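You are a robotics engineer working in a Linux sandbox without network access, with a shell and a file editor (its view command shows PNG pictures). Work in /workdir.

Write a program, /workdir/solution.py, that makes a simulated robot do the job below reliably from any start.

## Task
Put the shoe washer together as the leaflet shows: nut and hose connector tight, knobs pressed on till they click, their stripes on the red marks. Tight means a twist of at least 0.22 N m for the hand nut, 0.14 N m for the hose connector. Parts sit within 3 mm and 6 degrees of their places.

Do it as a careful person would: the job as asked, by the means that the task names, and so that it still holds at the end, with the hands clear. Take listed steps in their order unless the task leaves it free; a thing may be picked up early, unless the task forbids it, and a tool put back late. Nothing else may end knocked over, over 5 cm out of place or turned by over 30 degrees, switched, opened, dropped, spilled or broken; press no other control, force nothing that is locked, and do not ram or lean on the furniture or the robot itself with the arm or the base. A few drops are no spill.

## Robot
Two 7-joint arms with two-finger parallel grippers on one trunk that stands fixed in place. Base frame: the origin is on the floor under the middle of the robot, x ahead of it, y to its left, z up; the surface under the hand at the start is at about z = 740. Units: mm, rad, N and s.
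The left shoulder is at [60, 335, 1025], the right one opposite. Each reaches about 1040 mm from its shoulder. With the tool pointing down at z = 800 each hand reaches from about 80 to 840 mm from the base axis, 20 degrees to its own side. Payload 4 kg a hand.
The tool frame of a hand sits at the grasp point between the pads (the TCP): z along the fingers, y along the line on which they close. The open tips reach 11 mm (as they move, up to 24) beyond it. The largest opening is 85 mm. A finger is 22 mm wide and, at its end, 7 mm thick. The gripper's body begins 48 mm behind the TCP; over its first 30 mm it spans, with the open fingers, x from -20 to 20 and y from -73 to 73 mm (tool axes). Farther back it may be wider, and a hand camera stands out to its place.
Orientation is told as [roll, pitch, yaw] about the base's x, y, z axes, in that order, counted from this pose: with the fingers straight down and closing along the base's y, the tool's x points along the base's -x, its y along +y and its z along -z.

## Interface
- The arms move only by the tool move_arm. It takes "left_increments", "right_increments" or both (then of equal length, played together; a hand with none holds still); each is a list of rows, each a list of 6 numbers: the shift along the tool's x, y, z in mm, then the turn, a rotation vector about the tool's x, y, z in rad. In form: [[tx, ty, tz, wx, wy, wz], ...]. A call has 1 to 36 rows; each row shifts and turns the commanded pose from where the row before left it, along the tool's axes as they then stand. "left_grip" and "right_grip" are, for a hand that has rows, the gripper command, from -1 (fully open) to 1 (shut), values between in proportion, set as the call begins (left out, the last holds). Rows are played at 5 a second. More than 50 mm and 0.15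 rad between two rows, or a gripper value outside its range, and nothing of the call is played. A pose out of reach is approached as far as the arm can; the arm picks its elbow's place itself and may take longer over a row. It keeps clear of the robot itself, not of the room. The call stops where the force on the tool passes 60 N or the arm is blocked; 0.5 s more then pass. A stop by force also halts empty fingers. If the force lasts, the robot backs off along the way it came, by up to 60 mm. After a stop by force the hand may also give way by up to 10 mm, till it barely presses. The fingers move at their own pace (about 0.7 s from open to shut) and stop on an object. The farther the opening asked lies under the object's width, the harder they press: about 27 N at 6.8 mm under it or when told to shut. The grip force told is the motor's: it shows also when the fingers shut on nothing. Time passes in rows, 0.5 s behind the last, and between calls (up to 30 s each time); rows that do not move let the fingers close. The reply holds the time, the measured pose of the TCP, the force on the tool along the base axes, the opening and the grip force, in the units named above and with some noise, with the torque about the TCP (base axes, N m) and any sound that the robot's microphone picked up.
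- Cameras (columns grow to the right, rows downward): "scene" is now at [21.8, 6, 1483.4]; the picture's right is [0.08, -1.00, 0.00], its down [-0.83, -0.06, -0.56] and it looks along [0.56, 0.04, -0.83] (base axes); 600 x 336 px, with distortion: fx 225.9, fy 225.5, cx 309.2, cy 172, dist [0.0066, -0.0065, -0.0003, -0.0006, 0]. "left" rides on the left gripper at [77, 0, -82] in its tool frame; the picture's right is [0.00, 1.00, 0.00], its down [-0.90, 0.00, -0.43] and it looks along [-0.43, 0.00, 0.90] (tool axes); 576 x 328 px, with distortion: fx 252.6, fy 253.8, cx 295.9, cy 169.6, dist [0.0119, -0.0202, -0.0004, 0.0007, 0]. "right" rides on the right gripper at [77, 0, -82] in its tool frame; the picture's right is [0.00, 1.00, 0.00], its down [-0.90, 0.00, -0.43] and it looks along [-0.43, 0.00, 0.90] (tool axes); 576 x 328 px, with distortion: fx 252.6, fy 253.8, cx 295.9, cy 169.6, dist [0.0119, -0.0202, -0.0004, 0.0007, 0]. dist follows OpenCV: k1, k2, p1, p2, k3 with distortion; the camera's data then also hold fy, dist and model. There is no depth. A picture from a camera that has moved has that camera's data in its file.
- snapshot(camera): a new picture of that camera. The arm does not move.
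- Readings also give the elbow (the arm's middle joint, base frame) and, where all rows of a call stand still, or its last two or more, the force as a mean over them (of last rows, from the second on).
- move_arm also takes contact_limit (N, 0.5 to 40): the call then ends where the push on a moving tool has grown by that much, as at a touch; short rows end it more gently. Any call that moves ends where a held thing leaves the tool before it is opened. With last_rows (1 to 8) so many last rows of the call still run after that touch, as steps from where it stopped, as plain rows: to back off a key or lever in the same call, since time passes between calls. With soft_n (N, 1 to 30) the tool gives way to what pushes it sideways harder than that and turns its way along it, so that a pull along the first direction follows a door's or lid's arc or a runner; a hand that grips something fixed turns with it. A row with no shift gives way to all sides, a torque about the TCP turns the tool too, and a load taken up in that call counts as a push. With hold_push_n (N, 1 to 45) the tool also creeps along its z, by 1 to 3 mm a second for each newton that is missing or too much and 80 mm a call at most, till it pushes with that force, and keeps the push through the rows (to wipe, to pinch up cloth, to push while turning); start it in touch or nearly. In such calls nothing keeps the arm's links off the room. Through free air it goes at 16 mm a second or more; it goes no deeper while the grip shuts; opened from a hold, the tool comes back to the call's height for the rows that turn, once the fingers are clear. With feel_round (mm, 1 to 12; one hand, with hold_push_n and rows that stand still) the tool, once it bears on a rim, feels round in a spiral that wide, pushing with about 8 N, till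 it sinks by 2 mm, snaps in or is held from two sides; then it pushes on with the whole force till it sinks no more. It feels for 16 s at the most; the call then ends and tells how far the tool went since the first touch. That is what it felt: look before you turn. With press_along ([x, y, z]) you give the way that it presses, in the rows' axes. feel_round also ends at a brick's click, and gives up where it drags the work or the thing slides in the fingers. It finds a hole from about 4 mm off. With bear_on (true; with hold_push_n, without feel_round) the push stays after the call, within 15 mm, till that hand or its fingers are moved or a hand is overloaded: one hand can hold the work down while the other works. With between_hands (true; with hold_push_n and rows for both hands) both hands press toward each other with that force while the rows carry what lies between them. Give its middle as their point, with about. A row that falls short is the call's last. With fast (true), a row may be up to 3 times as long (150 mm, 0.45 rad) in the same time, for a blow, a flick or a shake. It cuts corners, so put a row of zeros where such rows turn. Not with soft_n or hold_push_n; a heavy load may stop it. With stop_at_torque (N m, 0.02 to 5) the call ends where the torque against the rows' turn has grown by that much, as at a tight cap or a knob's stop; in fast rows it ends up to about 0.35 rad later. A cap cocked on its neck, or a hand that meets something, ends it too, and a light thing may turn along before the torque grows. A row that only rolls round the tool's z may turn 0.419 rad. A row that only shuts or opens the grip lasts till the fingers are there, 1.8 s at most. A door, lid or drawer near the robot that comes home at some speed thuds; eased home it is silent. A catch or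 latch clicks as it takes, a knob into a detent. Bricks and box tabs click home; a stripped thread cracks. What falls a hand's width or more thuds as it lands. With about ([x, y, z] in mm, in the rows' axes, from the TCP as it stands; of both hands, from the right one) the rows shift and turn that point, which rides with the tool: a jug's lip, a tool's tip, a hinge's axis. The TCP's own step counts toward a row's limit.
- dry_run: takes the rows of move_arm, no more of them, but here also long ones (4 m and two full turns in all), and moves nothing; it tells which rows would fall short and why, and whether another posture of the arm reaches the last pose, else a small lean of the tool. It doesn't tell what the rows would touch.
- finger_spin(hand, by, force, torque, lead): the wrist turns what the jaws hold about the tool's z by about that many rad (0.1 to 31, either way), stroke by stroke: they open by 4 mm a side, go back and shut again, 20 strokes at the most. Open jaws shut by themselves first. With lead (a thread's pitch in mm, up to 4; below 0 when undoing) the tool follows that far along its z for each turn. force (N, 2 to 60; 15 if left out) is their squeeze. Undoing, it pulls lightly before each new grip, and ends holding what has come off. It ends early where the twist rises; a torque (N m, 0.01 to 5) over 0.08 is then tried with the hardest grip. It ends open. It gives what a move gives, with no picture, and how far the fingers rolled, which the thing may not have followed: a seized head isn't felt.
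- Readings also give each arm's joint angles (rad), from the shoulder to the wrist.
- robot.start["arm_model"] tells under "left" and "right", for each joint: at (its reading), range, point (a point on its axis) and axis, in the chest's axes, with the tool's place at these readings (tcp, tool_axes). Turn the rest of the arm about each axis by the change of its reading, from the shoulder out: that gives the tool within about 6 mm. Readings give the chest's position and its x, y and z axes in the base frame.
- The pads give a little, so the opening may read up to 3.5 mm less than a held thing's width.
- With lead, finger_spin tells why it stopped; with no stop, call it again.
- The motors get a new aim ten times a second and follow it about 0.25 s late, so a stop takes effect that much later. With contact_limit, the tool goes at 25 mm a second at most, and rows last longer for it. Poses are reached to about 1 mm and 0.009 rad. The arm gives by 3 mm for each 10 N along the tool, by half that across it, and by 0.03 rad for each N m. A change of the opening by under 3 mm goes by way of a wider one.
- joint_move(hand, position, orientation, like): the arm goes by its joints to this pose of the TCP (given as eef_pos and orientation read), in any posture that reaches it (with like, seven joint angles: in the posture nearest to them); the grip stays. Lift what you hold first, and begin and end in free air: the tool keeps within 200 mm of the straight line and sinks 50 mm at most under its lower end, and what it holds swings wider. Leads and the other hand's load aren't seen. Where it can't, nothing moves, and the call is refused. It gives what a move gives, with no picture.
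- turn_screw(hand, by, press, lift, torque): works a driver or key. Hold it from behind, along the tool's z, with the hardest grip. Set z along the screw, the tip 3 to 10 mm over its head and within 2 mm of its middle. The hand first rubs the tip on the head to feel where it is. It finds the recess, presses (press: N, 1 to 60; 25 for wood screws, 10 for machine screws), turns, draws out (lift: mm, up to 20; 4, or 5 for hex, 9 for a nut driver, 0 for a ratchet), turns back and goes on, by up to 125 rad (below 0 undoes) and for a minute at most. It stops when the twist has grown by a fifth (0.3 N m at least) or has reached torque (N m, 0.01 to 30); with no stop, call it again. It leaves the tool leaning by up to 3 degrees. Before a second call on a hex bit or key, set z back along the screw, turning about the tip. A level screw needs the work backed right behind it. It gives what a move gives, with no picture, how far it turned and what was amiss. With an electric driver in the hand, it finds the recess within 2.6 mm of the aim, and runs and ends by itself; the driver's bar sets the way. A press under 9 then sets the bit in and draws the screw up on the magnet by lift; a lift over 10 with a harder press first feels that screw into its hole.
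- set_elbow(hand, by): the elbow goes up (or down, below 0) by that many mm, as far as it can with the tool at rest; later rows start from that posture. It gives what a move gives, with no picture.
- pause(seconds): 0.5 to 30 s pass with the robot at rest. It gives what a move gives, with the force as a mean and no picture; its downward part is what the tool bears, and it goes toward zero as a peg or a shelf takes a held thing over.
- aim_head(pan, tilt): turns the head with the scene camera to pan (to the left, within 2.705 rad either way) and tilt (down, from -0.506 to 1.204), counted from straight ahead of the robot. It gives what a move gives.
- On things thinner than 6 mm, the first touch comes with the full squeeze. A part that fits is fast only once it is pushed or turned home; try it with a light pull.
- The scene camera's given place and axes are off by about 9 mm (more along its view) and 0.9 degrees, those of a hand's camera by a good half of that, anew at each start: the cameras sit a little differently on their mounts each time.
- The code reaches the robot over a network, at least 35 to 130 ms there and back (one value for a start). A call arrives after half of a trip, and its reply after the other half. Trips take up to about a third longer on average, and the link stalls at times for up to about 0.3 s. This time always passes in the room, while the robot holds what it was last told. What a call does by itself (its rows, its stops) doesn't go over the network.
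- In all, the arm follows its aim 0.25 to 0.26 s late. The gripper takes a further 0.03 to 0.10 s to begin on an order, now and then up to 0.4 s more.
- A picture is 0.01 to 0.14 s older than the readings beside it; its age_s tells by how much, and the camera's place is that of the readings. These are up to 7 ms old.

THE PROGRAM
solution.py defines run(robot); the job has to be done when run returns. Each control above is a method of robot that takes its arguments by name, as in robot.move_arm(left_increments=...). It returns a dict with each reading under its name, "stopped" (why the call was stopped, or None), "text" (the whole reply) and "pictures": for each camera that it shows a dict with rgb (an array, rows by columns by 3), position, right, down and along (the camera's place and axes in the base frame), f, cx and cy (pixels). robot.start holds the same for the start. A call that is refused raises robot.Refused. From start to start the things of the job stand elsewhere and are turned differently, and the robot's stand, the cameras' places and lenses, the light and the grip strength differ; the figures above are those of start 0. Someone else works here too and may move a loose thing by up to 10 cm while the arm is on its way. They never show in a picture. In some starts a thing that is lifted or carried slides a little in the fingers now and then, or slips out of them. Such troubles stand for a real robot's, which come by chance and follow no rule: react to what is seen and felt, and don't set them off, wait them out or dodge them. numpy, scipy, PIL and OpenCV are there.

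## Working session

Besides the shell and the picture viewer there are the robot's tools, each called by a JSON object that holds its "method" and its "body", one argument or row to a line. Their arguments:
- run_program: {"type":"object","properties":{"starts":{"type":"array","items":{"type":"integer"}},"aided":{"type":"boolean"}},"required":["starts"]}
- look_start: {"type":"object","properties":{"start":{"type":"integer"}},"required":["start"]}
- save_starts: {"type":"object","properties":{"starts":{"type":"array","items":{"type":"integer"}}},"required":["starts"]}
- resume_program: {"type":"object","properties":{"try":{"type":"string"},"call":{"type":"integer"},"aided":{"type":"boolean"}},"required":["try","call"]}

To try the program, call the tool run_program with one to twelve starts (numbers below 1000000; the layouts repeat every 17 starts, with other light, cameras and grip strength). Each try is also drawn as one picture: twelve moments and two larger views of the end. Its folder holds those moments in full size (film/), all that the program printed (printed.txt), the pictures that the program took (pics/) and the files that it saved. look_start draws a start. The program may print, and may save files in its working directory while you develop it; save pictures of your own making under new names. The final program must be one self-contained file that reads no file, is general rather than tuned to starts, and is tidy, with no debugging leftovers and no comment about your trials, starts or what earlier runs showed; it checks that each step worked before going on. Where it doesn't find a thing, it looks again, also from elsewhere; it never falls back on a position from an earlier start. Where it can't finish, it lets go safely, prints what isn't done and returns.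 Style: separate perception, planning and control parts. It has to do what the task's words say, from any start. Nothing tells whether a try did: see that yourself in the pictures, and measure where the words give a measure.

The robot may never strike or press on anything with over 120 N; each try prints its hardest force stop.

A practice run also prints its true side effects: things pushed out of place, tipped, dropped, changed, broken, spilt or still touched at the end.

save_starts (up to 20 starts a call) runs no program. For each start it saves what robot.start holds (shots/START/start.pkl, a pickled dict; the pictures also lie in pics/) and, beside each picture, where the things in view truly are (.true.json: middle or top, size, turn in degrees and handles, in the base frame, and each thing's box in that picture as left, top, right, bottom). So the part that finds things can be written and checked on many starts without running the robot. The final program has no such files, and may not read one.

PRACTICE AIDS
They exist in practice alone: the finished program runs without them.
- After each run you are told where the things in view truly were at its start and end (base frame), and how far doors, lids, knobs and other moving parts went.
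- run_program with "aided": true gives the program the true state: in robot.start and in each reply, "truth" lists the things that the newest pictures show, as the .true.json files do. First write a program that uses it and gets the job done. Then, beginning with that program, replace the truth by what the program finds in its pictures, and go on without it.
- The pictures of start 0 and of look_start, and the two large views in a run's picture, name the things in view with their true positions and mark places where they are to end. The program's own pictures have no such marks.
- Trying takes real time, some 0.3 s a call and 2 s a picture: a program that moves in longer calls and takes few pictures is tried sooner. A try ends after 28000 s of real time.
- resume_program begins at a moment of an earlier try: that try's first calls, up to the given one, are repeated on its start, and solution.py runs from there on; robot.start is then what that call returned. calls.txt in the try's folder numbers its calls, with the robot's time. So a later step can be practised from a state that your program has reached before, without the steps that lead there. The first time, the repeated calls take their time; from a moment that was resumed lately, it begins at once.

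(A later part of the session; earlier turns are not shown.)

```bash
cd /workdir && cat src/60_grasps.py src/70_hand.py
```

```text
# ======================================================================================
# Planning: grasps and placings
# ======================================================================================

HOVER = 90.0            # the hand takes its last look from this far above a grasp
ABOVE_MOUTH = 16.0      # a part is brought this far above where it goes in
RELEASE = 9.0           # the fingers open by this much to let go
MOST_DROP = 65.0        # the farthest that a part may slide down the spindle by itself
PARKED_HAND = (block("finger", (-130, 130), (-130, 130), (-30, 500)),)


def hold(pads, spin, tilt, width, bite, cost=0.0):
    """A grip with a point between the pads, `bite` short of their tips: the tool's pose, the width and a cost."""
    return shift(*pads) @ downward(spin, tilt) @ shift(z=bite - finger_tip(width)), width, cost


def end_holds(kind):
    """Grips from above on a part's hub, body or tab, which leave it free to be put in."""
    bite = 8.0 if kind.is_long else 6.0
    tilts = deg([14, 27, 37, 46, 55, *((66,) if kind.is_long else ())])
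    for number, tilt in itertools.product(range(kind.facets), (0, *tilts, *-tilts)):
        spin, width = 2 * np.pi * number / kind.facets, kind.widths[number % len(kind.widths)]
        pads = np.array([*kind.grip_at, kind.tip_floor + bite * np.cos(tilt) + PAD_HALF * abs(np.sin(tilt))])
        # A tab that lies on the table can't be gripped as deep as its middle.
        for short in (0, 3, 6, 8.5) if kind.is_long and abs(tilt) > 0.75 else (0,):
            yield hold(pads + apply(turn(z=spin), (short * np.sign(tilt), 0, 0)), spin, tilt, width, bite, short / 12)


def side_holds(kind):
    """Grips across a long part, to lay it elsewhere: from its two edges, its back and its front."""
    back = kind.solids[1].outer.outline[:, 1].max()
    sides = ((2 * back, 3), (40, 12 - back), (2 * back, 3), (22, back - 6))     # width, and how deep the tips go
    for (number, (width, depth)), tilt, height in itertools.product(enumerate(sides), deg([72, 90, 108]), (55, 85, 115)):
        pads = apply(turn(z=number * np.pi / 2), (8 * np.sin(tilt) + PAD_HALF * abs(np.cos(tilt)) - depth, 0, height))
        yield hold(pads, number * np.pi / 2, tilt, width, 8, abs(height - 85) / 100)
        yield hold(pads, number * np.pi / 2 + np.pi, -tilt, width, 8, abs(height - 85) / 100)


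@lru_cache
def holds_on(kind):
    """All grips on a part, as tables of the tool's poses in its frame, of widths and of costs."""
    return [np.array(column) for column in zip(*end_holds(kind), *(side_holds(kind) if kind.is_long else ()))]


def lifted(tools, lifts):
    """Tool poses raised by each of the lifts, as steeply as what is between the fingers lets them."""
    closing = tools[..., :3, 1]
    poses = np.repeat(tools[..., None, :, :], len(lifts), axis=-3)
    poses[..., :3, 3] += unit(UP - closing * closing[..., 2:])[..., None, :] * np.array(lifts, float)[:, None]
    return poses


def slant(tools):
    """Angle between the fingers and straight down."""
    return np.arccos(np.clip(-tools[..., 2, 2], -1, 1))


def pick_costs(arm, bodies, tools, width):
    """The cost of gripping at each tool pose (inf where it can't be done), and the opening to come with."""
    costs, openings = np.full(len(tools), np.inf), np.zeros(len(tools))
    ways = lifted(tools, (0, 12, 25, 42, 64, HOVER))
    strain = arm.strain(ways).max(1)
    able = np.flatnonzero((strain < 0.9) & (slant(tools) < deg(60)))
    able = able[Room(arm, [], width).heights(tools[able]) > 1] if len(able) else able
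    for spare, penalty in ((22, 0.0), (11, 0.35)) if len(able) else ():
        room = Room(arm, bodies, width + spare).clearance(ways[able]).min(1)
        cost = np.where(room > 1.5, penalty + ramp(room, 20, 0) + 1.5 * ramp(room, 5, 1.5), np.inf)
        better = cost < costs[able]
        costs[able[better]], openings[able[better]] = cost[better], width + spare
    return costs + strain + 1.2 * slant(tools) + 2 * abs(tools[:, 2, 1]), openings


def place_costs(arm, bodies, seat, tools, width):
    """The cost of bringing a part home with each tool pose, and how far above it the hand must let go."""
    costs, drops = np.full(len(tools), np.inf), np.zeros(len(tools))
    top = max(seat.entry + ABOVE_MOUTH, 50)
    lifts = np.linspace(top, 0, int(top / (9 if seat.way == "slide" else 25)) + 2)
    ways = lifted(tools, lifts)
    if seat.way == "screw":     # the hand needs room for its strokes
        ways = np.concatenate([ways, turned(tools[:, None], -0.45), turned(tools[:, None], 0.45)], axis=1)
    strain = arm.strain(ways).max(1)
    able = np.flatnonzero((strain < 0.9) & (slant(tools) < deg(60 if seat.way == "rest" else 52)))
    if len(able):
        room = np.minimum.accumulate(Room(arm, bodies, width + RELEASE).clearance(ways[able]), axis=1)
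        if seat.way == "slide":
            last = np.maximum(np.sum(room > 4, axis=1) - 1, 0)
            room, drops[able] = room[np.arange(len(able)), last], lifts[last]
        else:
            room = room[:, -1]
        fits = (room > 1) & (drops[able] <= min(MOST_DROP, max(SPINDLE_TOP - 20 - seat.pose[2, 3], 0)))
        tightness = 2 * ramp(room, ROOMY, 1) if seat.way == "rest" else 0.5 * ramp(room, 12, 1)
        costs[able] = np.where(fits, tightness + drops[able] / 70, np.inf)
    return costs + strain + 1.2 * slant(tools), drops


def tabulate(costs_of, tools, widths):
    """Applies a cost function to a table of tool poses, once for each pose that differs and a width at a time."""
    widths, results = np.broadcast_to(widths, tools.shape[:-2]), np.zeros((2, *tools.shape[:-2]))
    for width in np.unique(widths):
        chosen = tools[widths == width]
        _, firsts, copies = np.unique(chosen.round(2).reshape(-1, 16) + 0.0, return_index=True, return_inverse=True, axis=0)
        results[:, widths == width] = np.array(costs_of(chosen[firsts], width))[:, copies.ravel()]
    return results


def lies_long(part):
    return part.kind.is_long and lean(part.pose) > 0.2


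@dataclass
class Plan:
    """How an arm is to pick a part up so that it can put it in a seat."""
    cost: float
    arm: Arm
    part: Part
    seat: Seat
    tool: np.ndarray
    width: float
    opening: float
    twist: float    # the closing fingers turn the part by this much

    @property
    def hover(self):
        return lifted(self.tool, [HOVER])[0]


@dataclass
class Placing:
    """How the part in a hand is to go into a seat."""
    cost: float
    seat: Seat
    goal: np.ndarray    # the part's pose in the washer's frame
    drop: float


class Planner:
    """Chooses among arms, grasps and seats for the scene as it is known now."""

    def __init__(self, scene, arms):
        self.scene, self.arms = scene, arms
        self.refused = []   # plans that the arms turned out not to reach

    def obstacles(self, arm, *without):
        parked = [Body(PARKED_HAND, frame(other.rest[:3, 3])) for other in self.arms if other is not arm]
        return [*self.scene.bodies(*without), *parked]

    def is_refused(self, arm, tools):
        """Which tool poses are like those of plans that an arm didn't reach."""
        unlike = [norm((tools - plan.tool)[..., :3, 3]) / 40 + norm(norm((tools - plan.tool)[..., :3, :3])) / 0.55
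                  for plan in self.refused if plan.arm is arm]
        return np.any(np.less(unlike, 1), axis=0)

    def plans(self, parts, seats, arms=None, near=None, twists=(0.0,)):
        """All workable plans, the cheapest first; `near` is a tool pose to stay close to."""
        found = []
        for arm, part, twist in itertools.product(arms or self.arms, parts, twists):
            holds, widths, costs = holds_on(part.kind)
            bodies, tools = self.obstacles(arm, part), turned(part.pose, twist) @ holds
            picks, openings = tabulate(partial(pick_costs, arm, bodies), tools, widths * (1 + 0.7 * abs(twist)))
            costs = costs + picks + 0.8 * ramp(-arm.sign * part.middle[1], 0, 300)
            if near is not None:
                costs += 0.6 * norm(norm(tools[:, :3, :3] - near[:3, :3])) + norm((tools - near)[:, :3, 3]) / 60
            able = np.flatnonzero(np.isfinite(costs) & ~self.is_refused(arm, tools))
            for seat in seats if len(able) else ():
                homes = self.scene.washer @ seat.goals @ holds[able, None]
                places = tabulate(partial(place_costs, arm, bodies, seat), homes, widths[able, None])[0].min(1)
                found += [Plan(costs[at] + place, arm, part, seat, tools[at], widths[at], openings[at], twist)
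                          for at, place in zip(able, places) if np.isfinite(place)]
        return sorted(found, key=lambda plan: plan.cost)

    def direct_plans(self, seats):
        """Plans for the next part of a step, shared out so that awkward parts get the easy seats."""
        parts = self.scene.parts(seats[0].kind)
        plans = self.plans(parts, seats)
        costs = np.full((len(parts), len(seats)), 30.0)
        for plan in plans[::-1]:
            costs[parts.index(plan.part), seats.index(plan.seat)] = plan.cost
        pairs = {(parts[row], seats[column]) for row, column in zip(*linear_sum_assignment(costs))}
        return sorted(plans, key=lambda plan: (plan.part, plan.seat) not in pairs)

    def twisting_plans(self, seats):
        """Plans in which a part with flat sides is turned by the fingers that close on it."""
        parts = [part for part in self.scene.parts(seats[0].kind) if len(part.kind.widths) > 1 and self.scene.stands_free(part)]
        return self.plans(parts, seats, twists=(-0.35, 0.35))

    def relay_plans(self, seats):
        """Plans to put a part elsewhere on the table, for when no grasp takes it from where it is to a seat."""
        parts = self.scene.parts(seats[0].kind)
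        standing = self._relays(parts, False, lambda part: self.plans([part], seats))
        if standing and standing[0].cost < 4:
            return standing
        return [*self._relays([part for part in parts if lies_long(part)], True, self._ways_to_stand), *standing]

    def _ways_to_stand(self, part):
        return self.plans([part], self._rests(part.kind, np.eye(4), [np.r_[part.middle[:2], TABLE_HEIGHT]]))

    def _relays(self, parts, lying, plans_from):
        """Plans to stand or lay one of the parts where there are plans to go on with, the cheapest in all first."""
        found = sorted((plan for part, arm in itertools.product(parts, self.arms)
                        for plan in self.plans([part], self.resting_places(arm, part, lying), [arm])), key=lambda plan: plan.cost)
        onward = {}
        for plan in found:
            if plan.seat not in onward and len(onward) < 40 and np.isfinite(list(onward.values())).sum() < 12:
                with self.scene.without(plan.part):
                    plans = plans_from(Part(plan.part.kind, self.scene.washer @ plan.seat.pose))
                onward[plan.seat] = plans[0].cost if plans else np.inf
        return sorted((plan for plan in found if onward.get(plan.seat, np.inf) < np.inf), key=lambda plan: plan.cost + onward[plan.seat])

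    def placings(self, arm, load, width, seats, near):
        """The ways to put a held part in one of the seats, the cheapest first."""
        found = []
        for seat in seats:
            tools = self.scene.washer @ seat.goals @ inverse(load.pose)
            costs, drops = place_costs(arm, self.obstacles(arm), seat, tools, width)
            costs += 0.1 * abs(arm.roll(tools) - arm.roll(near))
            found += [Placing(cost, seat, goal, drop) for cost, goal, drop in zip(costs, seat.goals, drops) if np.isfinite(cost)]
        return sorted(found, key=lambda placing: placing.cost)

    def resting_places(self, arm, part, lying=False):
        """Free places on the table, as seats, where an arm may stand or lay a part; the handiest first."""
        attitude = np.eye(4)
        if lying:
            along = part.pose[:3, 2]
            attitude = swing(along, unit(along * (1, 1, 0) + 1e-3 * part.pose[:3, 1])) @ frame(rotation=part.pose[:3, :3]) @ shift(z=-part.kind.height / 2)
            attitude = raised(attitude, -Part(part.kind, attitude).bounds[0][2])
        spots = apply(self.scene.table.pose, list(itertools.product(range(-255, 200, 30), range(-495, 496, 30), [0])))
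        column = spots[:, None] + np.array([15, 60, 120, 180])[:, None] * UP
        room = np.min([body.distance(column) for body in self.scene.bodies(part)], axis=(0, 2)) - part.kind.patch
        handy = arm.shoulder[:2] + (470, -30 * arm.sign)
        costs = norm(spots[:, :2] - handy) / 250 + 2 * ramp(room, 130 if lying else 90, 25) + np.where(room < 25, np.inf, 0)
        chosen = []
        for spot in spots[np.argsort(costs)[:np.isfinite(costs).sum()]]:
            if len(chosen) < 6 and all(norm(spot - other) > 75 for other in chosen):
                chosen.append(spot)
        with self.scene.without(part):
            return self._rests(part.kind, attitude, chosen)

    def _rests(self, kind, attitude, spots):
        """Seats at spots on the table for a part in an attitude, in each of the headings that leave room round it."""
        seats, bodies = [], self.scene.bodies()
        for spot, angle in itertools.product(spots, np.arange(8) * np.pi / 4):
            pose = frame(spot) @ turn(z=angle) @ attitude
            balls = apply(pose, kind.spheres[:, :3])
            if all(body.distance(balls).min() > 25 for body in bodies):
                pose = inverse(self.scene.washer) @ pose
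                seats.append(Seat(kind, pose, "rest", pose[2, 3] + 40))
        return seats
# ======================================================================================
# Control: a hand
# ======================================================================================

class Setback(Exception):
    """Something didn't go as planned; the step is to be tried anew."""


class OutOfReach(Setback):
    """The arm fell short of a pose."""


class Hand:
    """Moves one hand and keeps its readings."""

    def __init__(self, robot, side):
        self.robot, self.side, self.arm = robot, side, Arm(side, robot.start)
        self.camera, self.heard = Camera(), ""
        self.load, self.width = None, FULL_OPENING      # the held part, in the tool's frame, and the opening asked for
        self._read(robot.start)
        self.aim = self.pose

    def _read(self, reply):
        def reading(name):
            return np.array(reply[f"{self.side}_{name}"], float)

        self.orientation, self.joints = reading("orientation"), reading("joint angles")
        self.pose = frame(reading("eef_pos"), Rotation.from_euler("xyz", self.orientation).as_matrix()) @ downward()
        self.force = reading("mean force" if f"{self.side}_mean force" in reply else "ft_force")
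        self.torque, self.opening = reading("wrist_torque"), float(reading("opening"))
        self.heard += str(reply.get("heard") or "")
        CLOCK[0] = float(reply["time"]); CLOCK[1] += 1  #DEBUG
        CLOCK[3] = self.joints  #DEBUG
        if CLOCK[0] > CAP[0]: CAP[0] = 1e9; raise Unfinished("time cap")  #DEBUG
        if reply.get("heard"): note("HEARD", None, what=reply["heard"])  #DEBUG

    @property
    def winding(self):
        """How far the first joint has swung away from the hand's bearing."""
        return abs(self.joints[0] - self.arm.posture(self.pose)[0])

    def _rows(self, poses):
        return [step_between(before, after).tolist() for before, after in zip([self.aim, *poses], poses)]

    def can_follow(self, poses):
        """Asks the robot whether the arm, as it stands, gets along a way."""
        stride = int(np.ceil(len(poses) / 36))
        try:
            reply = self.robot.dry_run(**{f"{self.side}_increments": self._rows(poses[::-1][::stride][::-1])})
        except self.robot.Refused as refusal:  #NAME
            note("dry run refused", None, why=refusal)  #DEBUG
            return False
        CLOCK[1] += 1  #DEBUG
        if "fall short" in reply["text"]: note("dry run", poses[-1], text=reply["text"][:400].replace("\n", " "))  #DEBUG
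        return "fall short" not in reply["text"]

    def follow(self, poses, still=0, opening=None, touching=False, **limits):
        """Goes through poses, a row each; True if a limit on force or torque ended it early."""
        poses = [*poses]
        poses += [poses[-1] if poses else self.aim] * still
        if opening is not None and opening != self.width:
            self.width = opening
            limits[f"{self.side}_grip"] = float(np.clip(1 - 2 * opening / FULL_OPENING, -1, 1))
        for first in range(0, len(poses), 36):
            chunk = poses[first:first + 36]
            reply = self.robot.move_arm(**{f"{self.side}_increments": self._rows(chunk)}, **limits)
            self._read(reply)
            stop, short = reply["stopped"] or "", any("out of reach" in name for name in reply)
            if stop and "asked" not in stop or short: note("STOP", self.pose, text=reply["text"][:300].replace("\n", " "))  #DEBUG
            self.aim = self.pose if stop or short else chunk[-1]
            if self.load is not None and ("left the tool" in stop or self.opening < min(self.load.kind.widths) / 2):
                kind, self.load = self.load.kind, None
                raise Setback(f"the {kind.name} left the fingers")
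            if "asked" in stop or "left the tool" in stop:
                return True
            if short and gap(self.pose, chunk[-1])[0] > 4 and "force" not in stop:
                raise OutOfReach("a pose was out of reach")
            if stop:
                raise Setback(stop)
        if not touching and norm(self.force) < 3:
            self.aim = blend(self.aim, self.pose, 0.5)
        return False

    def go(self, pose, pace=30.0, **options):
        return self.follow(line(self.aim, pose, pace), **options)

    def settle(self, pose, point=(0, 0, 0), within=0.5):
        """Goes to a pose, and corrects till a point in the tool's frame is where it should be."""
        for _ in range(4):
            self.go(pose, 20, still=1)
            if norm((apply(self.pose, point) - apply(pose, point)) * (1, 1, 0.4)) < within:
                break

    def take_posture(self):
        """Brings the arm to its usual posture, with the tool ending where it is; False if it can't."""
        try:
            self._read(self.robot.joint_move(hand=self.side, position=self.pose[:3, 3].tolist(),
                                             orientation=self.orientation.tolist(), like=self.arm.posture(self.pose)))
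        except self.robot.Refused as refusal:  #NAME
            note("joint move refused", None, why=refusal)  #DEBUG
            return False
        self.aim = self.pose
        return self.winding < 1

    def rise(self, height, **options):
        """Draws the fingers off whatever is between them."""
        return self.go(lifted(self.aim, [height])[0], 20, **options)

    def grip(self, opening):
        self.follow([], still=1, opening=opening, touching=True)

    def let_go(self):
        self.load = None
        self.grip(min(round(self.opening) + RELEASE, FULL_OPENING))
        self.aim = self.pose

    def view(self, picture):
        return View(picture, self.camera, self.pose, [Body(finger_solids(round(self.opening)), self.pose)])

    def look(self):
        CLOCK[1] += 1  #DEBUG
        return self.view(self.robot.snapshot(camera=self.side)["pictures"][self.side])
```

```bash
cd /workdir && cat src/75_fitting.py
```

```text
# ======================================================================================
# Control: putting a held part in
# ======================================================================================

LINE_UP = 6.0   # a part is lined up this far above its place, which allows for its having slid in the fingers
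# Shifts and turns to try in turn when a part meets the rim of its place.
NUDGES = [nudge((x, y, 0, 0, 0, angle)) for x, y, angle in (
    (0, 0, 0), (0.9, 0, 0.05), (-0.9, 0, -0.05), (0, 0.9, -0.05), (0, -0.9, 0.05),
    (1.4, 1.4, 0), (-1.4, -1.4, 0), (-1.4, 1.4, 0), (1.4, -1.4, 0))]


class Site:
    """A held part's way into its seat.  Heights are those of the part above the seat."""

    def __init__(self, hand, washer, placing):
        self.hand, self.seat, self.drop = hand, placing.seat, placing.drop
        self.home, self.hold, self.width = washer @ placing.goal, hand.load.pose, hand.opening
        self.offset = np.eye(4)

    def tool(self, height, offset=None):
        return raised(self.home @ (self.offset if offset is None else offset), height) @ inverse(self.hold)

    @property
    def height(self):
        return (self.hand.pose @ self.hold - self.home)[2, 3]

    @property
    def push(self):
        """The force on the part's underside, in the seat's axes; across a long part the wrist's torque tells it best."""
        lever = self.hand.pose[:3, :3] @ self.hold[:3, 3] / 1000
        return (self.hand.force + 2 * np.cross(self.hand.torque, lever) / (lever @ lever)) / 3 @ self.home[:3, :3]

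    def give_way(self, rate):
        """Shifts the way in to the side that the hand is pushed to, by `rate` mm for each N."""
        self.offset = shift(*self.hand.force * (rate, rate, 0) @ self.home[:3, :3]) @ self.offset

    def line_up(self, height, offset):
        """Holds the part at a height over the seat; from lower down it is first drawn straight up."""
        self.offset = offset
        if self.height < height - 3:
            self.hand.go(raised(self.hand.aim, height - self.height), 20)
        self.hand.settle(self.tool(height), self.hold[:3, 3])

    def lower(self, height, force):
        """Lowers the part to a height or till it pushes with a force; True for the latter."""
        touched = self.hand.go(self.tool(height), 12, still=2, touching=True, contact_limit=force)
        note("lower", None, to=height, at=self.height, touched=touched, F=self.hand.force, M=self.hand.torque, off=step_between(self.home, self.hand.pose @ self.hold) * (1, 1, 1, 57, 57, 57))  #DEBUG
        return touched

    def meet(self, height):
        """Lowers the part till it bears lightly on something; True if that is below a height."""
        return any(self.lower(-8, 3) and self.height < height for _ in range(2))


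def slide_on(site):
    """Threads a part on the spindle and takes it down as far as the hand can go."""
    square = SPINDLE_TOP - site.seat.pose[2, 3]
    turns = [turn(z=angle) for angle in (0.25, -0.25, 0.5, -0.5, 0.78)] if site.seat.kind.symmetry else []
    for offset in (*NUDGES[:5], *turns, *NUDGES[5:]):
        site.line_up(site.seat.entry + LINE_UP, offset)
        for _ in range(4):
            if not site.lower(site.drop - 1, 6) or site.height < site.drop + 3:
                return True
            if site.height > square - 6:
                break
            site.give_way(0.15)
        else:
            return site.height < MOST_DROP
    return False


def set_in_holder(site):
    """Lowers a part into a holder till it stands."""
    for offset in NUDGES:
        site.line_up(site.seat.entry + LINE_UP, offset)
        if site.meet(site.seat.entry - 4):
            return True
    return False


def set_on_table(site):
    site.line_up(15, np.eye(4))
    site.lower(-10, 3)
    return True


def press_on(site):
    """Presses a knob on its shaft till it clicks, or else holds against a light pull."""
    hand = site.hand

    def clicked():
        return "snap" in hand.heard or "click" in hand.heard

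    for offset in NUDGES:
        site.line_up(site.seat.entry + LINE_UP, offset @ turn(z=-heading(offset)))
        hand.heard = ""
        site.lower(-3, 9)
        if site.height > 7 and not clicked():
            continue
        for _ in range(3):
            if not clicked():
                site.lower(-10, 12)
        pressed = site.height
        hand.go(site.tool(pressed), touching=True)
        if clicked() or hand.go(site.tool(pressed + 5), 3, touching=True, contact_limit=2.5) and site.height < pressed + 3:
            return True
    return False


def rail_offset(kind, out, along, skew, lead):
    """A plate shifted outward and along the wall, and turned off it about its leading edge."""
    edge = shift(-20 * lead, kind.solids[1].middle[1])
    return shift(-along * lead, out) @ edge @ turn(z=-skew * lead) @ inverse(edge)


def lay_against_rail(site, height, lead, more):
    """Swings a plate over a rail's lips, edge first, till it bears lightly on the slot's back and side."""
    hand, kind = site.hand, site.seat.kind
    way = ((-2, -2.5 - more, 0.21), (0.5, -2.5 - more, 0.21), (0.5, -0.5, 0.21), (0.5, 1.8 + more, 0.21),
           (0.5, 1.8 + more, 0.14), (1, 1.8 + more, 0.07), (1, 1.8 + more, 0), (2, 1.5 + more, 0))
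    hand.follow([site.tool(height, rail_offset(kind, *step, lead)) for step in way], still=2, touching=True)
    out = 2.0
    for _ in range(3):
        inward = -site.push[1]
        note("laid", None, out=out, push=site.push, F=hand.force, M=hand.torque)  #DEBUG
        if 0.5 < inward < 2.2:
            break
        out += 1.5 if inward < 1 else -1.0
        hand.go(site.tool(height, rail_offset(kind, out, 1.5 + more, 0, lead)), still=2, touching=True)
    site.offset = rail_offset(kind, out - 0.5, 1 + more, 0, lead)
    return out - 2


def slot_in(site):
    """Slides a plate into its rail.

    The slot has next to no play, but its back and sides stand higher than its lips.  So the plate is
    brought over the lips, laid against back and side, and only then lowered.
    """
    gate = RAIL_TOP - 2.3 - RAIL_FOOT
    for lead, more in ((1, 0), (-1, 1.5), (1, 1.5), (-1, 0.8)):
        site.line_up(gate + 10, rail_offset(site.seat.kind, -4 - more, -2.5 - more, 0.21, lead))
        if site.lower(gate, 3):
            gate = site.height + 3 if more else gate    # on the lips already: it has slid in the fingers
            continue
        farther = lay_against_rail(site, gate, lead, more)
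        if site.lower(gate - 11, 5):
            continue
        site.offset = shift(y=farther / 2)
        if site.lower(gate - 35, 6) or site.push[1] < -3.3:
            continue
        for _ in range(4):
            site.offset = site.offset @ turn(z=0.1 * site.hand.torque[2])
            if not site.lower(-3, 7) or site.height < 7:
                # Far from the slot's middle it has gone down in front of the lips.
                return norm((site.hand.pose @ site.hold - site.home)[:2, 3]) < 4 and (site.height < 3 or site.meet(7))
            site.give_way(0.12)
    return False


class Thread:
    """Turns a part on a thread, stroke by stroke, about the upright through it."""

    def __init__(self, site, room):
        self.site, self.hand = site, site.hand
        self.height, self.angle = max(site.height - 0.5, 0), 0.0
        self.low, self.high = (self._free_angle(room, way) for way in (-1, 1))

    def tool(self, angle, height):
        return self.site.tool(height, self.site.offset @ turn(z=angle))

    def _free_angle(self, room, way):
        """How far the hand can turn one way, with the part both up and down."""
        angles = way * np.arange(0.1, 2.5, 0.1)
        poses = np.array([[self.tool(angle, height) for height in (self.height, 0)] for angle in angles])
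        rolls = room.arm.roll(poses[:, 0])
        free = (room.arm.strain(poses).max(1) < 0.9) & (room.clearance(poses).min(1) > 1)
        free &= abs(np.diff(rolls, prepend=room.arm.roll(self.tool(0, 0)))) < 1
        count = int(np.cumprod(free).sum())
        while count > 4 and not self.hand.can_follow(poses[:count, 0]):
            count = count * 2 // 3
        return angles[max(count, 4) - 1]

    def _turn_to(self, end, pace, lead, **options):
        """Turns by `pace` a row and sinks by `lead` a turn; True if a limit stopped it."""
        def height(angle):
            return max(0, self.height + lead * (angle - self.angle) / (2 * np.pi))

        angles = np.linspace(self.angle, end, int(abs(end - self.angle) / pace) + 2)[1:]
        stopped = self.hand.follow([self.tool(angle, height(angle)) for angle in angles], touching=True, **options)
        if stopped:
            middle = (self.angle + end) / 2
            end = middle + heading(self.hand.pose @ inverse(self.tool(middle, 0)))
        self.height, self.angle = height(end), end
        return stopped

    def twist(self):
        """The twist with which the part resists being turned home, in N m."""
        arm = (self.hand.pose - self.site.home)[:3, 3] / 1000
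        return (self.hand.torque + np.cross(arm, self.hand.force))[2]

    def stroke(self):
        """Turns to the end of the hand's range; True if the part began to resist."""
        return self._turn_to(self.low, 0.14, self.site.seat.lead, stop_at_torque=0.1)

    def regrip(self):
        """Lets go, turns back by whole facets of the part, and grips again."""
        facet = 2 * np.pi / self.site.seat.kind.facets
        self.site.give_way(0.1)
        self.hand.let_go()
        self._turn_to(self.angle + max((self.high - self.angle) // facet, 1) * facet, 0.3, 0, still=1, fast=True)
        self.hand.aim = self.hand.pose
        self.hand.go(self.tool(self.angle, self.height))
        self.hand.grip(0)

    def tighten(self):
        """Turns on by small steps; True once the twist that is wanted is reached."""
        seat, twist = self.site.seat, 0.0
        while self.angle > self.low - 0.05:
            self._turn_to(self.angle - (0.1 if twist < 0.5 * seat.twist else 0.05), 0.14, seat.lead, still=1)
            twist = self.twist()
            note("tighten", None, angle=self.angle, z=self.site.height, twist=twist, F=self.hand.force)  #DEBUG
            if seat.twist < twist < seat.twist + 0.08:
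                self.hand.follow([], still=1, touching=True)
                twist = (twist + self.twist()) / 2
                note("again", None, twist=twist)  #DEBUG
            if twist > seat.twist:
                return True
            if twist < 0.06:
                break
        return False


def screw_home(site, room):
    """Turns a part that is on its thread till it is tight; True if it got so."""
    hand = site.hand
    thread, hand.load = Thread(site, room), None
    left = 2 * np.pi * (2 + 1.5 * site.seat.travel / site.seat.lead)
    note("thread", None, low=thread.low, high=thread.high, height=thread.height)  #DEBUG
    while left > 0 and hand.opening > site.width - 6:
        start = thread.angle
        resisted = thread.stroke()
        note("stroke", None, resisted=resisted, angle=thread.angle, height=thread.height, z=site.height, F=hand.force, M=hand.torque, w=hand.opening)  #DEBUG
        if resisted and thread.tighten():
            return True
        left -= max(start - thread.angle, 0.5)
        if thread.angle < thread.low + 0.3:
            thread.regrip()
    return False


def set_on_thread(site):
    """Lowers a part over its stud till it bears on the thread."""
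    for offset in NUDGES:
        site.line_up(site.seat.entry + LINE_UP, offset)
        if site.meet(site.seat.entry - 2.5):
            return True
    return False


FITTINGS = {"slide": slide_on, "screw": set_on_thread, "rail": slot_in, "click": press_on, "set": set_in_holder,
            "rest": set_on_table}
```

```bash
cd /workdir && cat src/80_job.py dev/debug.py build.py
```

```text
# ======================================================================================
# Control: the job
# ======================================================================================

class Unfinished(Exception):
    """The job can't go on."""


class Job:
    SURVEY_FLOOR = 285.0    # nothing on the table is as high as this
    PERCH_FLOOR = 345.0     # from here a move by the joints can't sink to anything

    def __init__(self, robot):
        self.hands = [Hand(robot, side) for side in SIDES]
        self.first_views = [hand.view(robot.start["pictures"][hand.side]) for hand in self.hands]
        for view in self.first_views:
            view.camera.balance([view])
        self.scene = Scene(locate_washer(self.first_views))
        self.planner = Planner(self.scene, [hand.arm for hand in self.hands])
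        self.pending = None     # the site at which a part may have been left unchecked

    # ---- moving about

    def room(self, hand, opening=None):
        return Room(hand.arm, self.planner.obstacles(hand.arm), max(hand.opening, opening or 0), hand.load)

    def drive(self, hand, pose, opening=None, onward=()):
        """Takes a hand to a pose, if there is a way and the arm can also go `onward` from there."""
        for way in itertools.islice(self.room(hand, opening).routes(hand.aim, pose), 4):
            if hand.can_follow([*way, *onward]):
                with suppress(OutOfReach):
                    hand.follow(way, still=1, opening=opening)
                    return True
                break
        note("no way", pose, side=hand.side, q=hand.joints)  #DEBUG
        return False

    def unwind(self, hand):
        """Brings an arm that has swung round its shoulder back to its usual posture, high above the table."""
        note("UNWIND", hand.pose, side=hand.side, q=hand.joints)  #DEBUG
        for perch in hand.arm.perches(hand.aim):
            if self.drive(hand, raised(perch, self.PERCH_FLOOR - self.room(hand).heights(perch)[0])) and hand.take_posture():
                note("unwound", hand.pose, q=hand.joints)  #DEBUG
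                return

    def travel(self, hand, pose, opening=None, onward=()):
        """Like `drive`, but with the other hand out of the way and the arm's posture looked after."""
        for other in self.hands:
            if other is not hand and pose is not hand.arm.rest:
                self.park(other)
        if hand.winding > 1.5:
            self.unwind(hand)
        arrived = self.drive(hand, pose, opening, onward)
        if hand.winding > 1.5 and (len(onward) or not arrived) or hand.joints[1] < 0.1 and not arrived:
            self.unwind(hand)
            arrived = self.drive(hand, pose, opening, onward)
        return arrived

    def park(self, hand):
        if gap(hand.aim, hand.arm.rest)[0] > 20 and not self.travel(hand, hand.arm.rest):
            raise Setback(f"the {hand.side} hand found no way to its rest")

    # ---- looking

    def look_at(self, target, distance, hands=None, **wishes):
        """A view of a point, by the first of the hands that can take one; None if none can."""
        side = np.sign(target[1])
        for hand in hands or sorted(self.hands, key=lambda hand: norm(hand.aim[:2, 3] - target[:2]) - 300 * side * hand.arm.sign):
            for pose in viewpoints(self.room(hand, FULL_OPENING), target, distance, hand.aim, **wishes)[:9:2]:
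                if self.travel(hand, pose, FULL_OPENING if hand.load is None and hand.aim[2, 3] > TABLE_HEIGHT + 280 else None):
                    view = hand.look()
                    keep(self, hand, "at")  #DEBUG
                    return view
        return None

    def look_round(self, target, distance, count=2, **wishes):
        """Views of a point from several directions."""
        views = []
        for _ in range(count):
            view = self.look_at(target, distance, earlier=[view.eye for view in views], **wishes)
            views += [view] if view else []
        return views

    def study_washer(self, hand):
        """Views of the tub from three sides, by which a camera is calibrated and the washer measured."""
        for _ in range(3):
            target = self.scene.washer[:3, 3] + 150 * UP
            views = [self.look_at(target, 290, [hand], roll=roll, wish=apply(turn(z=side) @ turn(y=0.4), UP), floor=self.SURVEY_FLOOR)
                     for roll, side in ((1.7, 4.2), (0, 2.1), (-1.7, 0))]
            views = [view for view in views if view]
            fit = calibrate(views, locate_rails(views, self.scene.washer)) if len(views) > 1 else None
            note("calibrated", fit and fit.pose, share=fit and fit.share)  #DEBUG
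            if fit and fit.share > 0.8:
                self.scene.washer = fit.pose
                return views
            hand.camera.mount = np.eye(4)
            wide = self.look_round(np.array([480, 0, TABLE_HEIGHT]), 520, hands=[hand], floor=self.SURVEY_FLOOR)
            self.scene.washer = locate_washer([*wide, *self.first_views])
        raise Unfinished("the washer wasn't found")

    def survey(self, hand, offset=(0, 0), roll=None):
        """Views of a hand's side of the table."""
        middle, across = self.scene.washer[:3, 3] + (*offset, 0), (215, 430, 640) if hand.side == "left" else (-50, -270, -480)
        spots = [(x, y) for number, y in enumerate(across) for x in (230, 30, -160)[::(-1) ** number]]
        views = [self.look_at(middle + (x, y, 0), 450, [hand], roll=roll, floor=self.SURVEY_FLOOR) for x, y in spots]
        return [view for view in views if view]

    def get_bearings(self):
        for hand in self.hands:
            self.park(hand)
        tub_views, views = [], []
        for hand in self.hands:
            tub_views += self.study_washer(hand)
            own = self.survey(hand)
            hand.camera.balance(own)
            views += own
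        self.scene.orient(views, tub_views)
        self.scene.seek_missing(views)
        self.search(views=views)

    def search_rounds(self, place):
        """Batches of views: round a place, into and behind the washer, then twice over the whole table."""
        middle = self.scene.washer[:3, 3]
        if place is not None:
            yield self.look_round(np.r_[place[:2], TABLE_HEIGHT + 40], 400, 3)
        yield [*self.look_round(middle + 60 * UP, 400),
               *(view for y in (-110, 130) for view in self.look_round(middle + (330, y, 0), 420, 1))]
        for offset, roll in (((50, 40), 1.6), ((-40, -50), -1.6)):
            for hand in self.hands:
                yield self.survey(hand, offset, roll)

    def search(self, place=None, views=()):
        """Looks for the missing parts, from more and more places."""
        rounds, views = self.search_rounds(place), [*views]
        while self.scene.missing():
            note("SEARCH", None, missing=[kind.name for kind in self.scene.missing()], place=place)  #DEBUG
            fresh = next(rounds, None)
            if fresh is None:
                return
            views += fresh
            self.scene.forget_gone(fresh)
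            self.scene.seek_missing(views)

    def inspect(self, part):
        """Takes a close look at a part from two sides, and seeks it if it isn't there."""
        place, views = part.middle, self.look_round(part.middle, 290 if part.kind.is_long else 240)
        if views:
            self.scene.reassess(part, views)
        if part not in self.scene.loose:
            self.scene.seek_missing(views)
            self.search(place, views)

    # ---- picking up

    def choose(self, seats):
        """The plans for the next part of a step."""
        kind = seats[0].kind
        for _ in range(2):
            if len(self.scene.parts(kind)) < len(seats):
                self.search()
            for _ in range(2 * len(seats)):
                unsure = [part for part in self.scene.parts(kind) if not part.views and not self.scene.stands_free(part)]
                if unsure:
                    self.inspect(unsure[0])
            if self.scene.parts(kind):
                break
        else:
            raise Unfinished(f"no {kind.name} was found")
        plans = self.planner.direct_plans(seats) or self.planner.twisting_plans(seats) or self.planner.relay_plans(seats)
        if not plans:
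            self.planner.refused.clear()
            for part in self.scene.parts(kind):
                self.inspect(part)
            raise Setback(f"no {kind.name} can be gripped")
        return plans

    def approach(self, plans):
        """Takes a hand over the first of the plans that its arm really reaches."""
        untried = (plan for plan in plans if not self.planner.is_refused(plan.arm, plan.tool))
        for plan in itertools.islice(untried, 8):
            hand = next(hand for hand in self.hands if hand.arm is plan.arm)
            if self.travel(hand, plan.hover, plan.opening, [plan.tool]):
                return hand, plan
            self.planner.refused.append(plan)
        raise Setback("no way leads to the part")

    def pick_up(self, seats):
        """Grips a part for one of the seats; gives the hand and the seat."""
        hand, plan = self.approach(self.choose(seats))
        part = plan.part
        for _ in range(3):
            note("plan " + part.kind.name, plan.tool, side=hand.side, cost=plan.cost, slant=np.degrees(slant(plan.tool)), opening=plan.opening, seat=plan.seat.pose[:3, 3], way=plan.seat.way)  #DEBUG
            view, seen_from = hand.look(), hand.pose
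            keep(self, hand, "hover")  #DEBUG
            if not self.scene.confirm(part, view):
                self.inspect(part)
                raise Setback(f"the {part.kind.name} wasn't where it had been")
            for gone in self.scene.forget_gone([view], but=part):
                self.search(gone.middle, [view])
            hand, plan = self.approach(self.planner.plans([part], [plan.seat], [hand.arm], plan.tool, [plan.twist]))
            if gap(seen_from, hand.pose)[0] < 40 and not self.scene.missing():
                break
        self.grasp(hand, plan)
        return hand, plan.seat

    def grasp(self, hand, plan):
        part = plan.part
        hand.settle(lifted(plan.tool, [30])[0], within=0.8)
        blocked = hand.go(plan.tool, 12, still=1, contact_limit=5) and gap(hand.pose, plan.tool)[0] > 3
        if not blocked:
            error = step_between(plan.tool, hand.pose) * (1, 0, 1, 0, 1, 0)
            hand.grip(0)
        note("grip", None, blocked=blocked, opening=hand.opening, width=plan.width, F=hand.force, M=hand.torque, off=step_between(plan.tool, hand.pose) * (1, 1, 1, 57, 57, 57))  #DEBUG
        if blocked or abs(hand.opening - plan.width) > 4.5:
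            hand.grip(plan.opening)
            hand.go(plan.hover, 20)
            self.inspect(part)
            raise Setback(f"the fingers missed the {part.kind.name}")
        hand.load = Part(part.kind, inverse(plan.tool @ nudge(error)) @ turned(part.pose, plan.twist))
        self.scene.loose.remove(part)

    # ---- putting in

    def carry(self, hand, seats, margin):
        """Brings the held part over one of the seats, measures both, and gives the way in."""
        for _ in range(3):
            placings = self.planner.placings(hand.arm, hand.load, hand.opening, seats, hand.aim)
            for placing in placings[:12:1 + len(placings) // 8]:
                site = Site(hand, self.scene.washer, placing)
                if self.travel(hand, site.tool(placing.seat.entry + ABOVE_MOUTH), onward=[site.tool(placing.drop)]):
                    break
            else:
                return None
            view, held = hand.look(), Part(hand.load.kind, hand.pose @ hand.load.pose)
            keep(self, hand, "held")  #DEBUG
            seen = fit_held(view, held, hand.pose, self.scene.bodies(), margin)
            note("held " + held.kind.name, None, slip=step_between(np.eye(4), inverse(hand.pose) @ seen @ inverse(hand.load.pose)) * (1, 1, 1, 57, 57, 57), slant=np.degrees(slant(hand.pose)), drop=placing.drop, w=hand.opening, q=hand.joints)  #DEBUG
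            hand.load.pose = inverse(hand.pose) @ seen
            if placing.seat.way != "rest":
                self.scene.track_washer(view, [Part(held.kind, seen)])
            site = Site(hand, self.scene.washer, placing)
            cost, site.drop = (result[0] for result in place_costs(
                hand.arm, self.planner.obstacles(hand.arm), placing.seat, site.tool(0)[None], hand.opening))
            if np.isfinite(cost) and gap(held.pose, seen)[1] < 0.06:
                return site
        return None

    def put_in(self, hand, seats):
        """Puts the held part in one of the seats; False if it is still in the hand."""
        for margin in (0.35, 0.08):     # at first the grasp is trusted, then rather the picture
            site = self.carry(hand, seats, margin)
            if site is None:
                return False
            self.pending = None if site.seat.way in ("screw", "rest") else site
            if FITTINGS[site.seat.way](site):
                self.finish(hand, site)
                return True
            hand.go(site.tool(site.seat.entry + ABOVE_MOUTH), 12)
            self.pending = None
        return False

    def finish(self, hand, site):
        """Tightens a part that is on a thread, lets go of it, draws back and checks that it stayed."""
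        seat = site.seat
        if seat.way == "rest":
            self.scene.loose.append(Part(seat.kind, site.home))
        elif seat.way != "screw" or screw_home(site, Room(hand.arm, self.planner.obstacles(hand.arm), hand.opening + RELEASE)):
            self.pending = site
        else:
            self.scene.loose.append(Part(seat.kind, raised(site.home, seat.travel / 2)))
            raise Setback(f"the {seat.kind.name} didn't draw tight")
        hand.let_go()
        hand.rise(max(HOVER, seat.entry + 50 - site.height), still=1)
        if self.pending and not self.accept_pending():
            raise Setback(f"the {seat.kind.name} isn't in its place")

    def accept_pending(self):
        """Counts the pending site's seat as filled if its part is seen in it; a knob is first turned to its mark."""
        site = self.pending
        seat, hand = site.seat, site.hand
        self.scene.filled[seat] = inverse(self.scene.washer) @ turned(site.home, heading(site.offset))
        error = self.check_seat(seat, hand)
        for _ in range(3 if seat.way == "click" else 0):
            if in_place(error) and abs(error[5]) > deg(2.5):
                self.twist_knob(site, -error[5])
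                error = self.check_seat(seat, hand)
        if not in_place(error):
            del self.scene.filled[seat]
        self.pending = None
        return in_place(error)

    def check_seat(self, seat, hand):
        """How far a part is off its seat; if one view says that it is off, more are taken."""
        views, likeness = [hand.look()], 0.3 if seat.way == "rail" else 0.15
        keep(self, hand, "seated")  #DEBUG
        self.scene.track_washer(views[0])
        error = self.scene.seat_error(seat, views, likeness)
        if not in_place(error):
            top = apply(self.scene.washer @ self.scene.filled[seat], (0, 0, seat.kind.height))
            error = self.scene.seat_error(seat, [*views, *self.look_round(top, 260, hands=[hand])], likeness)
        return error

    def twist_knob(self, site, angle):
        """Turns a knob that is on its shaft."""
        hand = site.hand
        if not self.travel(hand, site.tool(40), site.width + 14):
            raise Setback("no way leads to the knob")
        hand.go(site.tool(0), 12, still=1, contact_limit=5)
        hand.grip(0)
        site.offset = site.offset @ turn(z=angle)
        hand.go(site.tool(0), still=2, touching=True)
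        hand.let_go()
        hand.rise(HOVER, still=1)

    def put_down(self, hand):
        """Stands or lays the held part on the table, or failing that lets go of it as low as the hand can get."""
        held = Part(hand.load.kind, hand.pose @ hand.load.pose)
        if not any(self.put_in(hand, self.planner.resting_places(hand.arm, held, lying)) for lying in (False, True)):
            hand.go(raised(hand.aim, -self.room(hand).heights(hand.aim)[0]), 12, contact_limit=3)
            hand.let_go()

    # ---- the whole

    def fill_one(self, seats):
        hand, seat = self.pick_up(seats)
        gripped, goal = hand.aim, inverse(self.scene.washer) @ hand.pose @ hand.load.pose
        if hand.rise(8, contact_limit=10):
            hand.go(gripped, touching=True)
            if seat.way == "screw" and norm((goal - seat.pose)[:2, 3]) < 4:
                self.finish(hand, Site(hand, self.scene.washer, Placing(0, seat, turned(seat.pose, heading(goal)), 0)))
                return
            hand.let_go()
            raise Setback(f"the {seat.kind.name} is held fast")
        hand.rise(62)
        if not self.put_in(hand, [seat]) and not (len(seats) > 1 and self.put_in(hand, seats)):
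            raise Setback(f"the {seat.kind.name} didn't go in")
        self.planner.refused.clear()

    def free(self, hand):
        """Lifts a hand clear of whatever it is at; unless it carries a part, it lets go first."""
        if hand.load is None and hand.width < hand.opening - 2:
            hand.let_go()
        if self.room(hand).clearance(hand.aim) < 10:
            hand.rise(60, contact_limit=12)

    def recover(self):
        """Frees the hands, lifts them clear and finds what has gone astray."""
        for hand in self.hands:
            if gap(hand.aim, hand.arm.rest)[0] > 20:
                self.free(hand)
                place = hand.pose[:3, 3]
                if hand.load is not None:
                    self.put_down(hand)
                if self.pending:
                    self.accept_pending()
                self.search(place)

    def fill(self, step):
        """Fills the seats of one of the leaflet's steps."""
        tries, upset = 14 + 4 * len(step), False
        tries = 7 + 3 * len(step)  #DEBUG
        while upset or self.scene.vacant(step):
            if tries == 0: note("SKIP STEP"); self.recover(); self.scene.filled.update({seat: seat.pose for seat in self.scene.vacant(step)}); SKIPPED.append(step); return  #DEBUG
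            if tries == 0:
                raise Unfinished(f"the {step[0].kind.name} couldn't be fitted")
            tries -= 1
            try:
                if upset:
                    self.recover()
                    upset = False
                else:
                    self.fill_one(self.scene.vacant(step))
            except Setback as setback:
                print(f"Trying again: {setback}.")
                upset = True

    def check_all(self):
        """Looks the washer over, and takes the parts that are no longer in place off the list."""
        views = self.look_round(apply(self.scene.washer, (60, 0, TUB_TOP)), 330, 3)
        for view in views:
            self.scene.track_washer(view)
        for seat in [seat for seat in self.scene.filled if seat.way != "slide"]:
            if self.scene.seat_error(seat, views) is None:
                del self.scene.filled[seat]

    def assemble(self):
        self.get_bearings()
        for _ in range(2):
            for step in self.scene.steps:
                self.fill(step)
            self.check_all()
            if SKIPPED: return  #DEBUG
            if not self.scene.vacant():
                break

    def withdraw(self):
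        """Ends with empty hands, clear of everything."""
        for hand in self.hands:
            for _ in range(3):
                try:
                    if hand.load is not None:
                        self.put_down(hand)
                    self.free(hand)
                    self.park(hand)
                    break
                except Setback as setback:
                    print(f"Withdrawing: {setback}.")


def in_place(error):
    return error is not None and norm(error[:2]) < 2.7 and abs(error[2]) < 4


def run(robot):
    job = Job(robot)
    try:
        job.assemble()
    except (Unfinished, Setback, robot.Refused) as reason:
        print(f"Stopping: {reason}.")
    job.withdraw()
    vacant = job.scene.vacant()
    print("Not fitted: " + ", ".join(seat.kind.name for seat in vacant) + "." if vacant else "The shoe washer is together.")
import pickle as _pickle, time as _time
CLOCK=[0.0,0,0,None]; CAP=[2100]; VIEWLOG=[]; SKIPPED=[]; _T0=_time.time()
def _f(v):
    if isinstance(v,(float,np.floating)): return f'{v:.2f}'
    if isinstance(v,np.ndarray) or isinstance(v,(list,tuple)): return '['+' '.join(_f(x) for x in v)+']'
    return str(v)
def note(tag,pose=None,**kw):
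    p='' if pose is None else f'@{np.round(pose[:3,3],1).tolist()} yaw {np.degrees(heading(pose)):.1f} lean {np.degrees(lean(pose)):.0f}'
    print(f't{CLOCK[0]:.0f} r{_time.time()-_T0:.0f} c{CLOCK[1]} p{CLOCK[2]}',tag,p,' '.join(f'{k}={_f(v)}' for k,v in kw.items()),flush=True)
def keep(job,hand,tag):
    s=job.scene; CLOCK[2]+=1
    VIEWLOG.append(dict(tag=tag,side=hand.side,pose=hand.pose,opening=hand.opening,camera=(hand.camera.mount,hand.camera.cast,hand.camera.level),washer=s.washer,
        table=s.table and s.table.pose,furniture=[b.pose for b in s.furniture],loose=[(p.kind.name,p.pose) for p in s.loose],fitted=[(p.kind.name,p.pose) for p in s.fitted()],
        load=hand.load and (hand.load.kind.name,hand.load.pose),call=CLOCK[1],joints=hand.joints))
    _pickle.dump(VIEWLOG,open('log.pkl','wb'))
import glob,sys,os
os.chdir('/workdir')
parts=[open(f).read().strip('\n') for f in sorted(glob.glob('src/*.py'))]
code='\n\n\n'.join(parts)+'\n'
debug=open('dev/debug.py').read()
open('dev/sol.py','w').write(code+'\n\n'+debug)
extra=''.join('\n\n'+open(f).read() for f in sys.argv[1:] if f[0]!='-')
if '-f' in sys.argv: open('solution.py','w').write(''.join(l.replace(' as refusal:  #NAME',':') for l in code.splitlines(True) if not l.rstrip().endswith('#DEBUG')))
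elif '-n' not in sys.argv: open('solution.py','w').write(code+'\n\n'+debug+extra)
```

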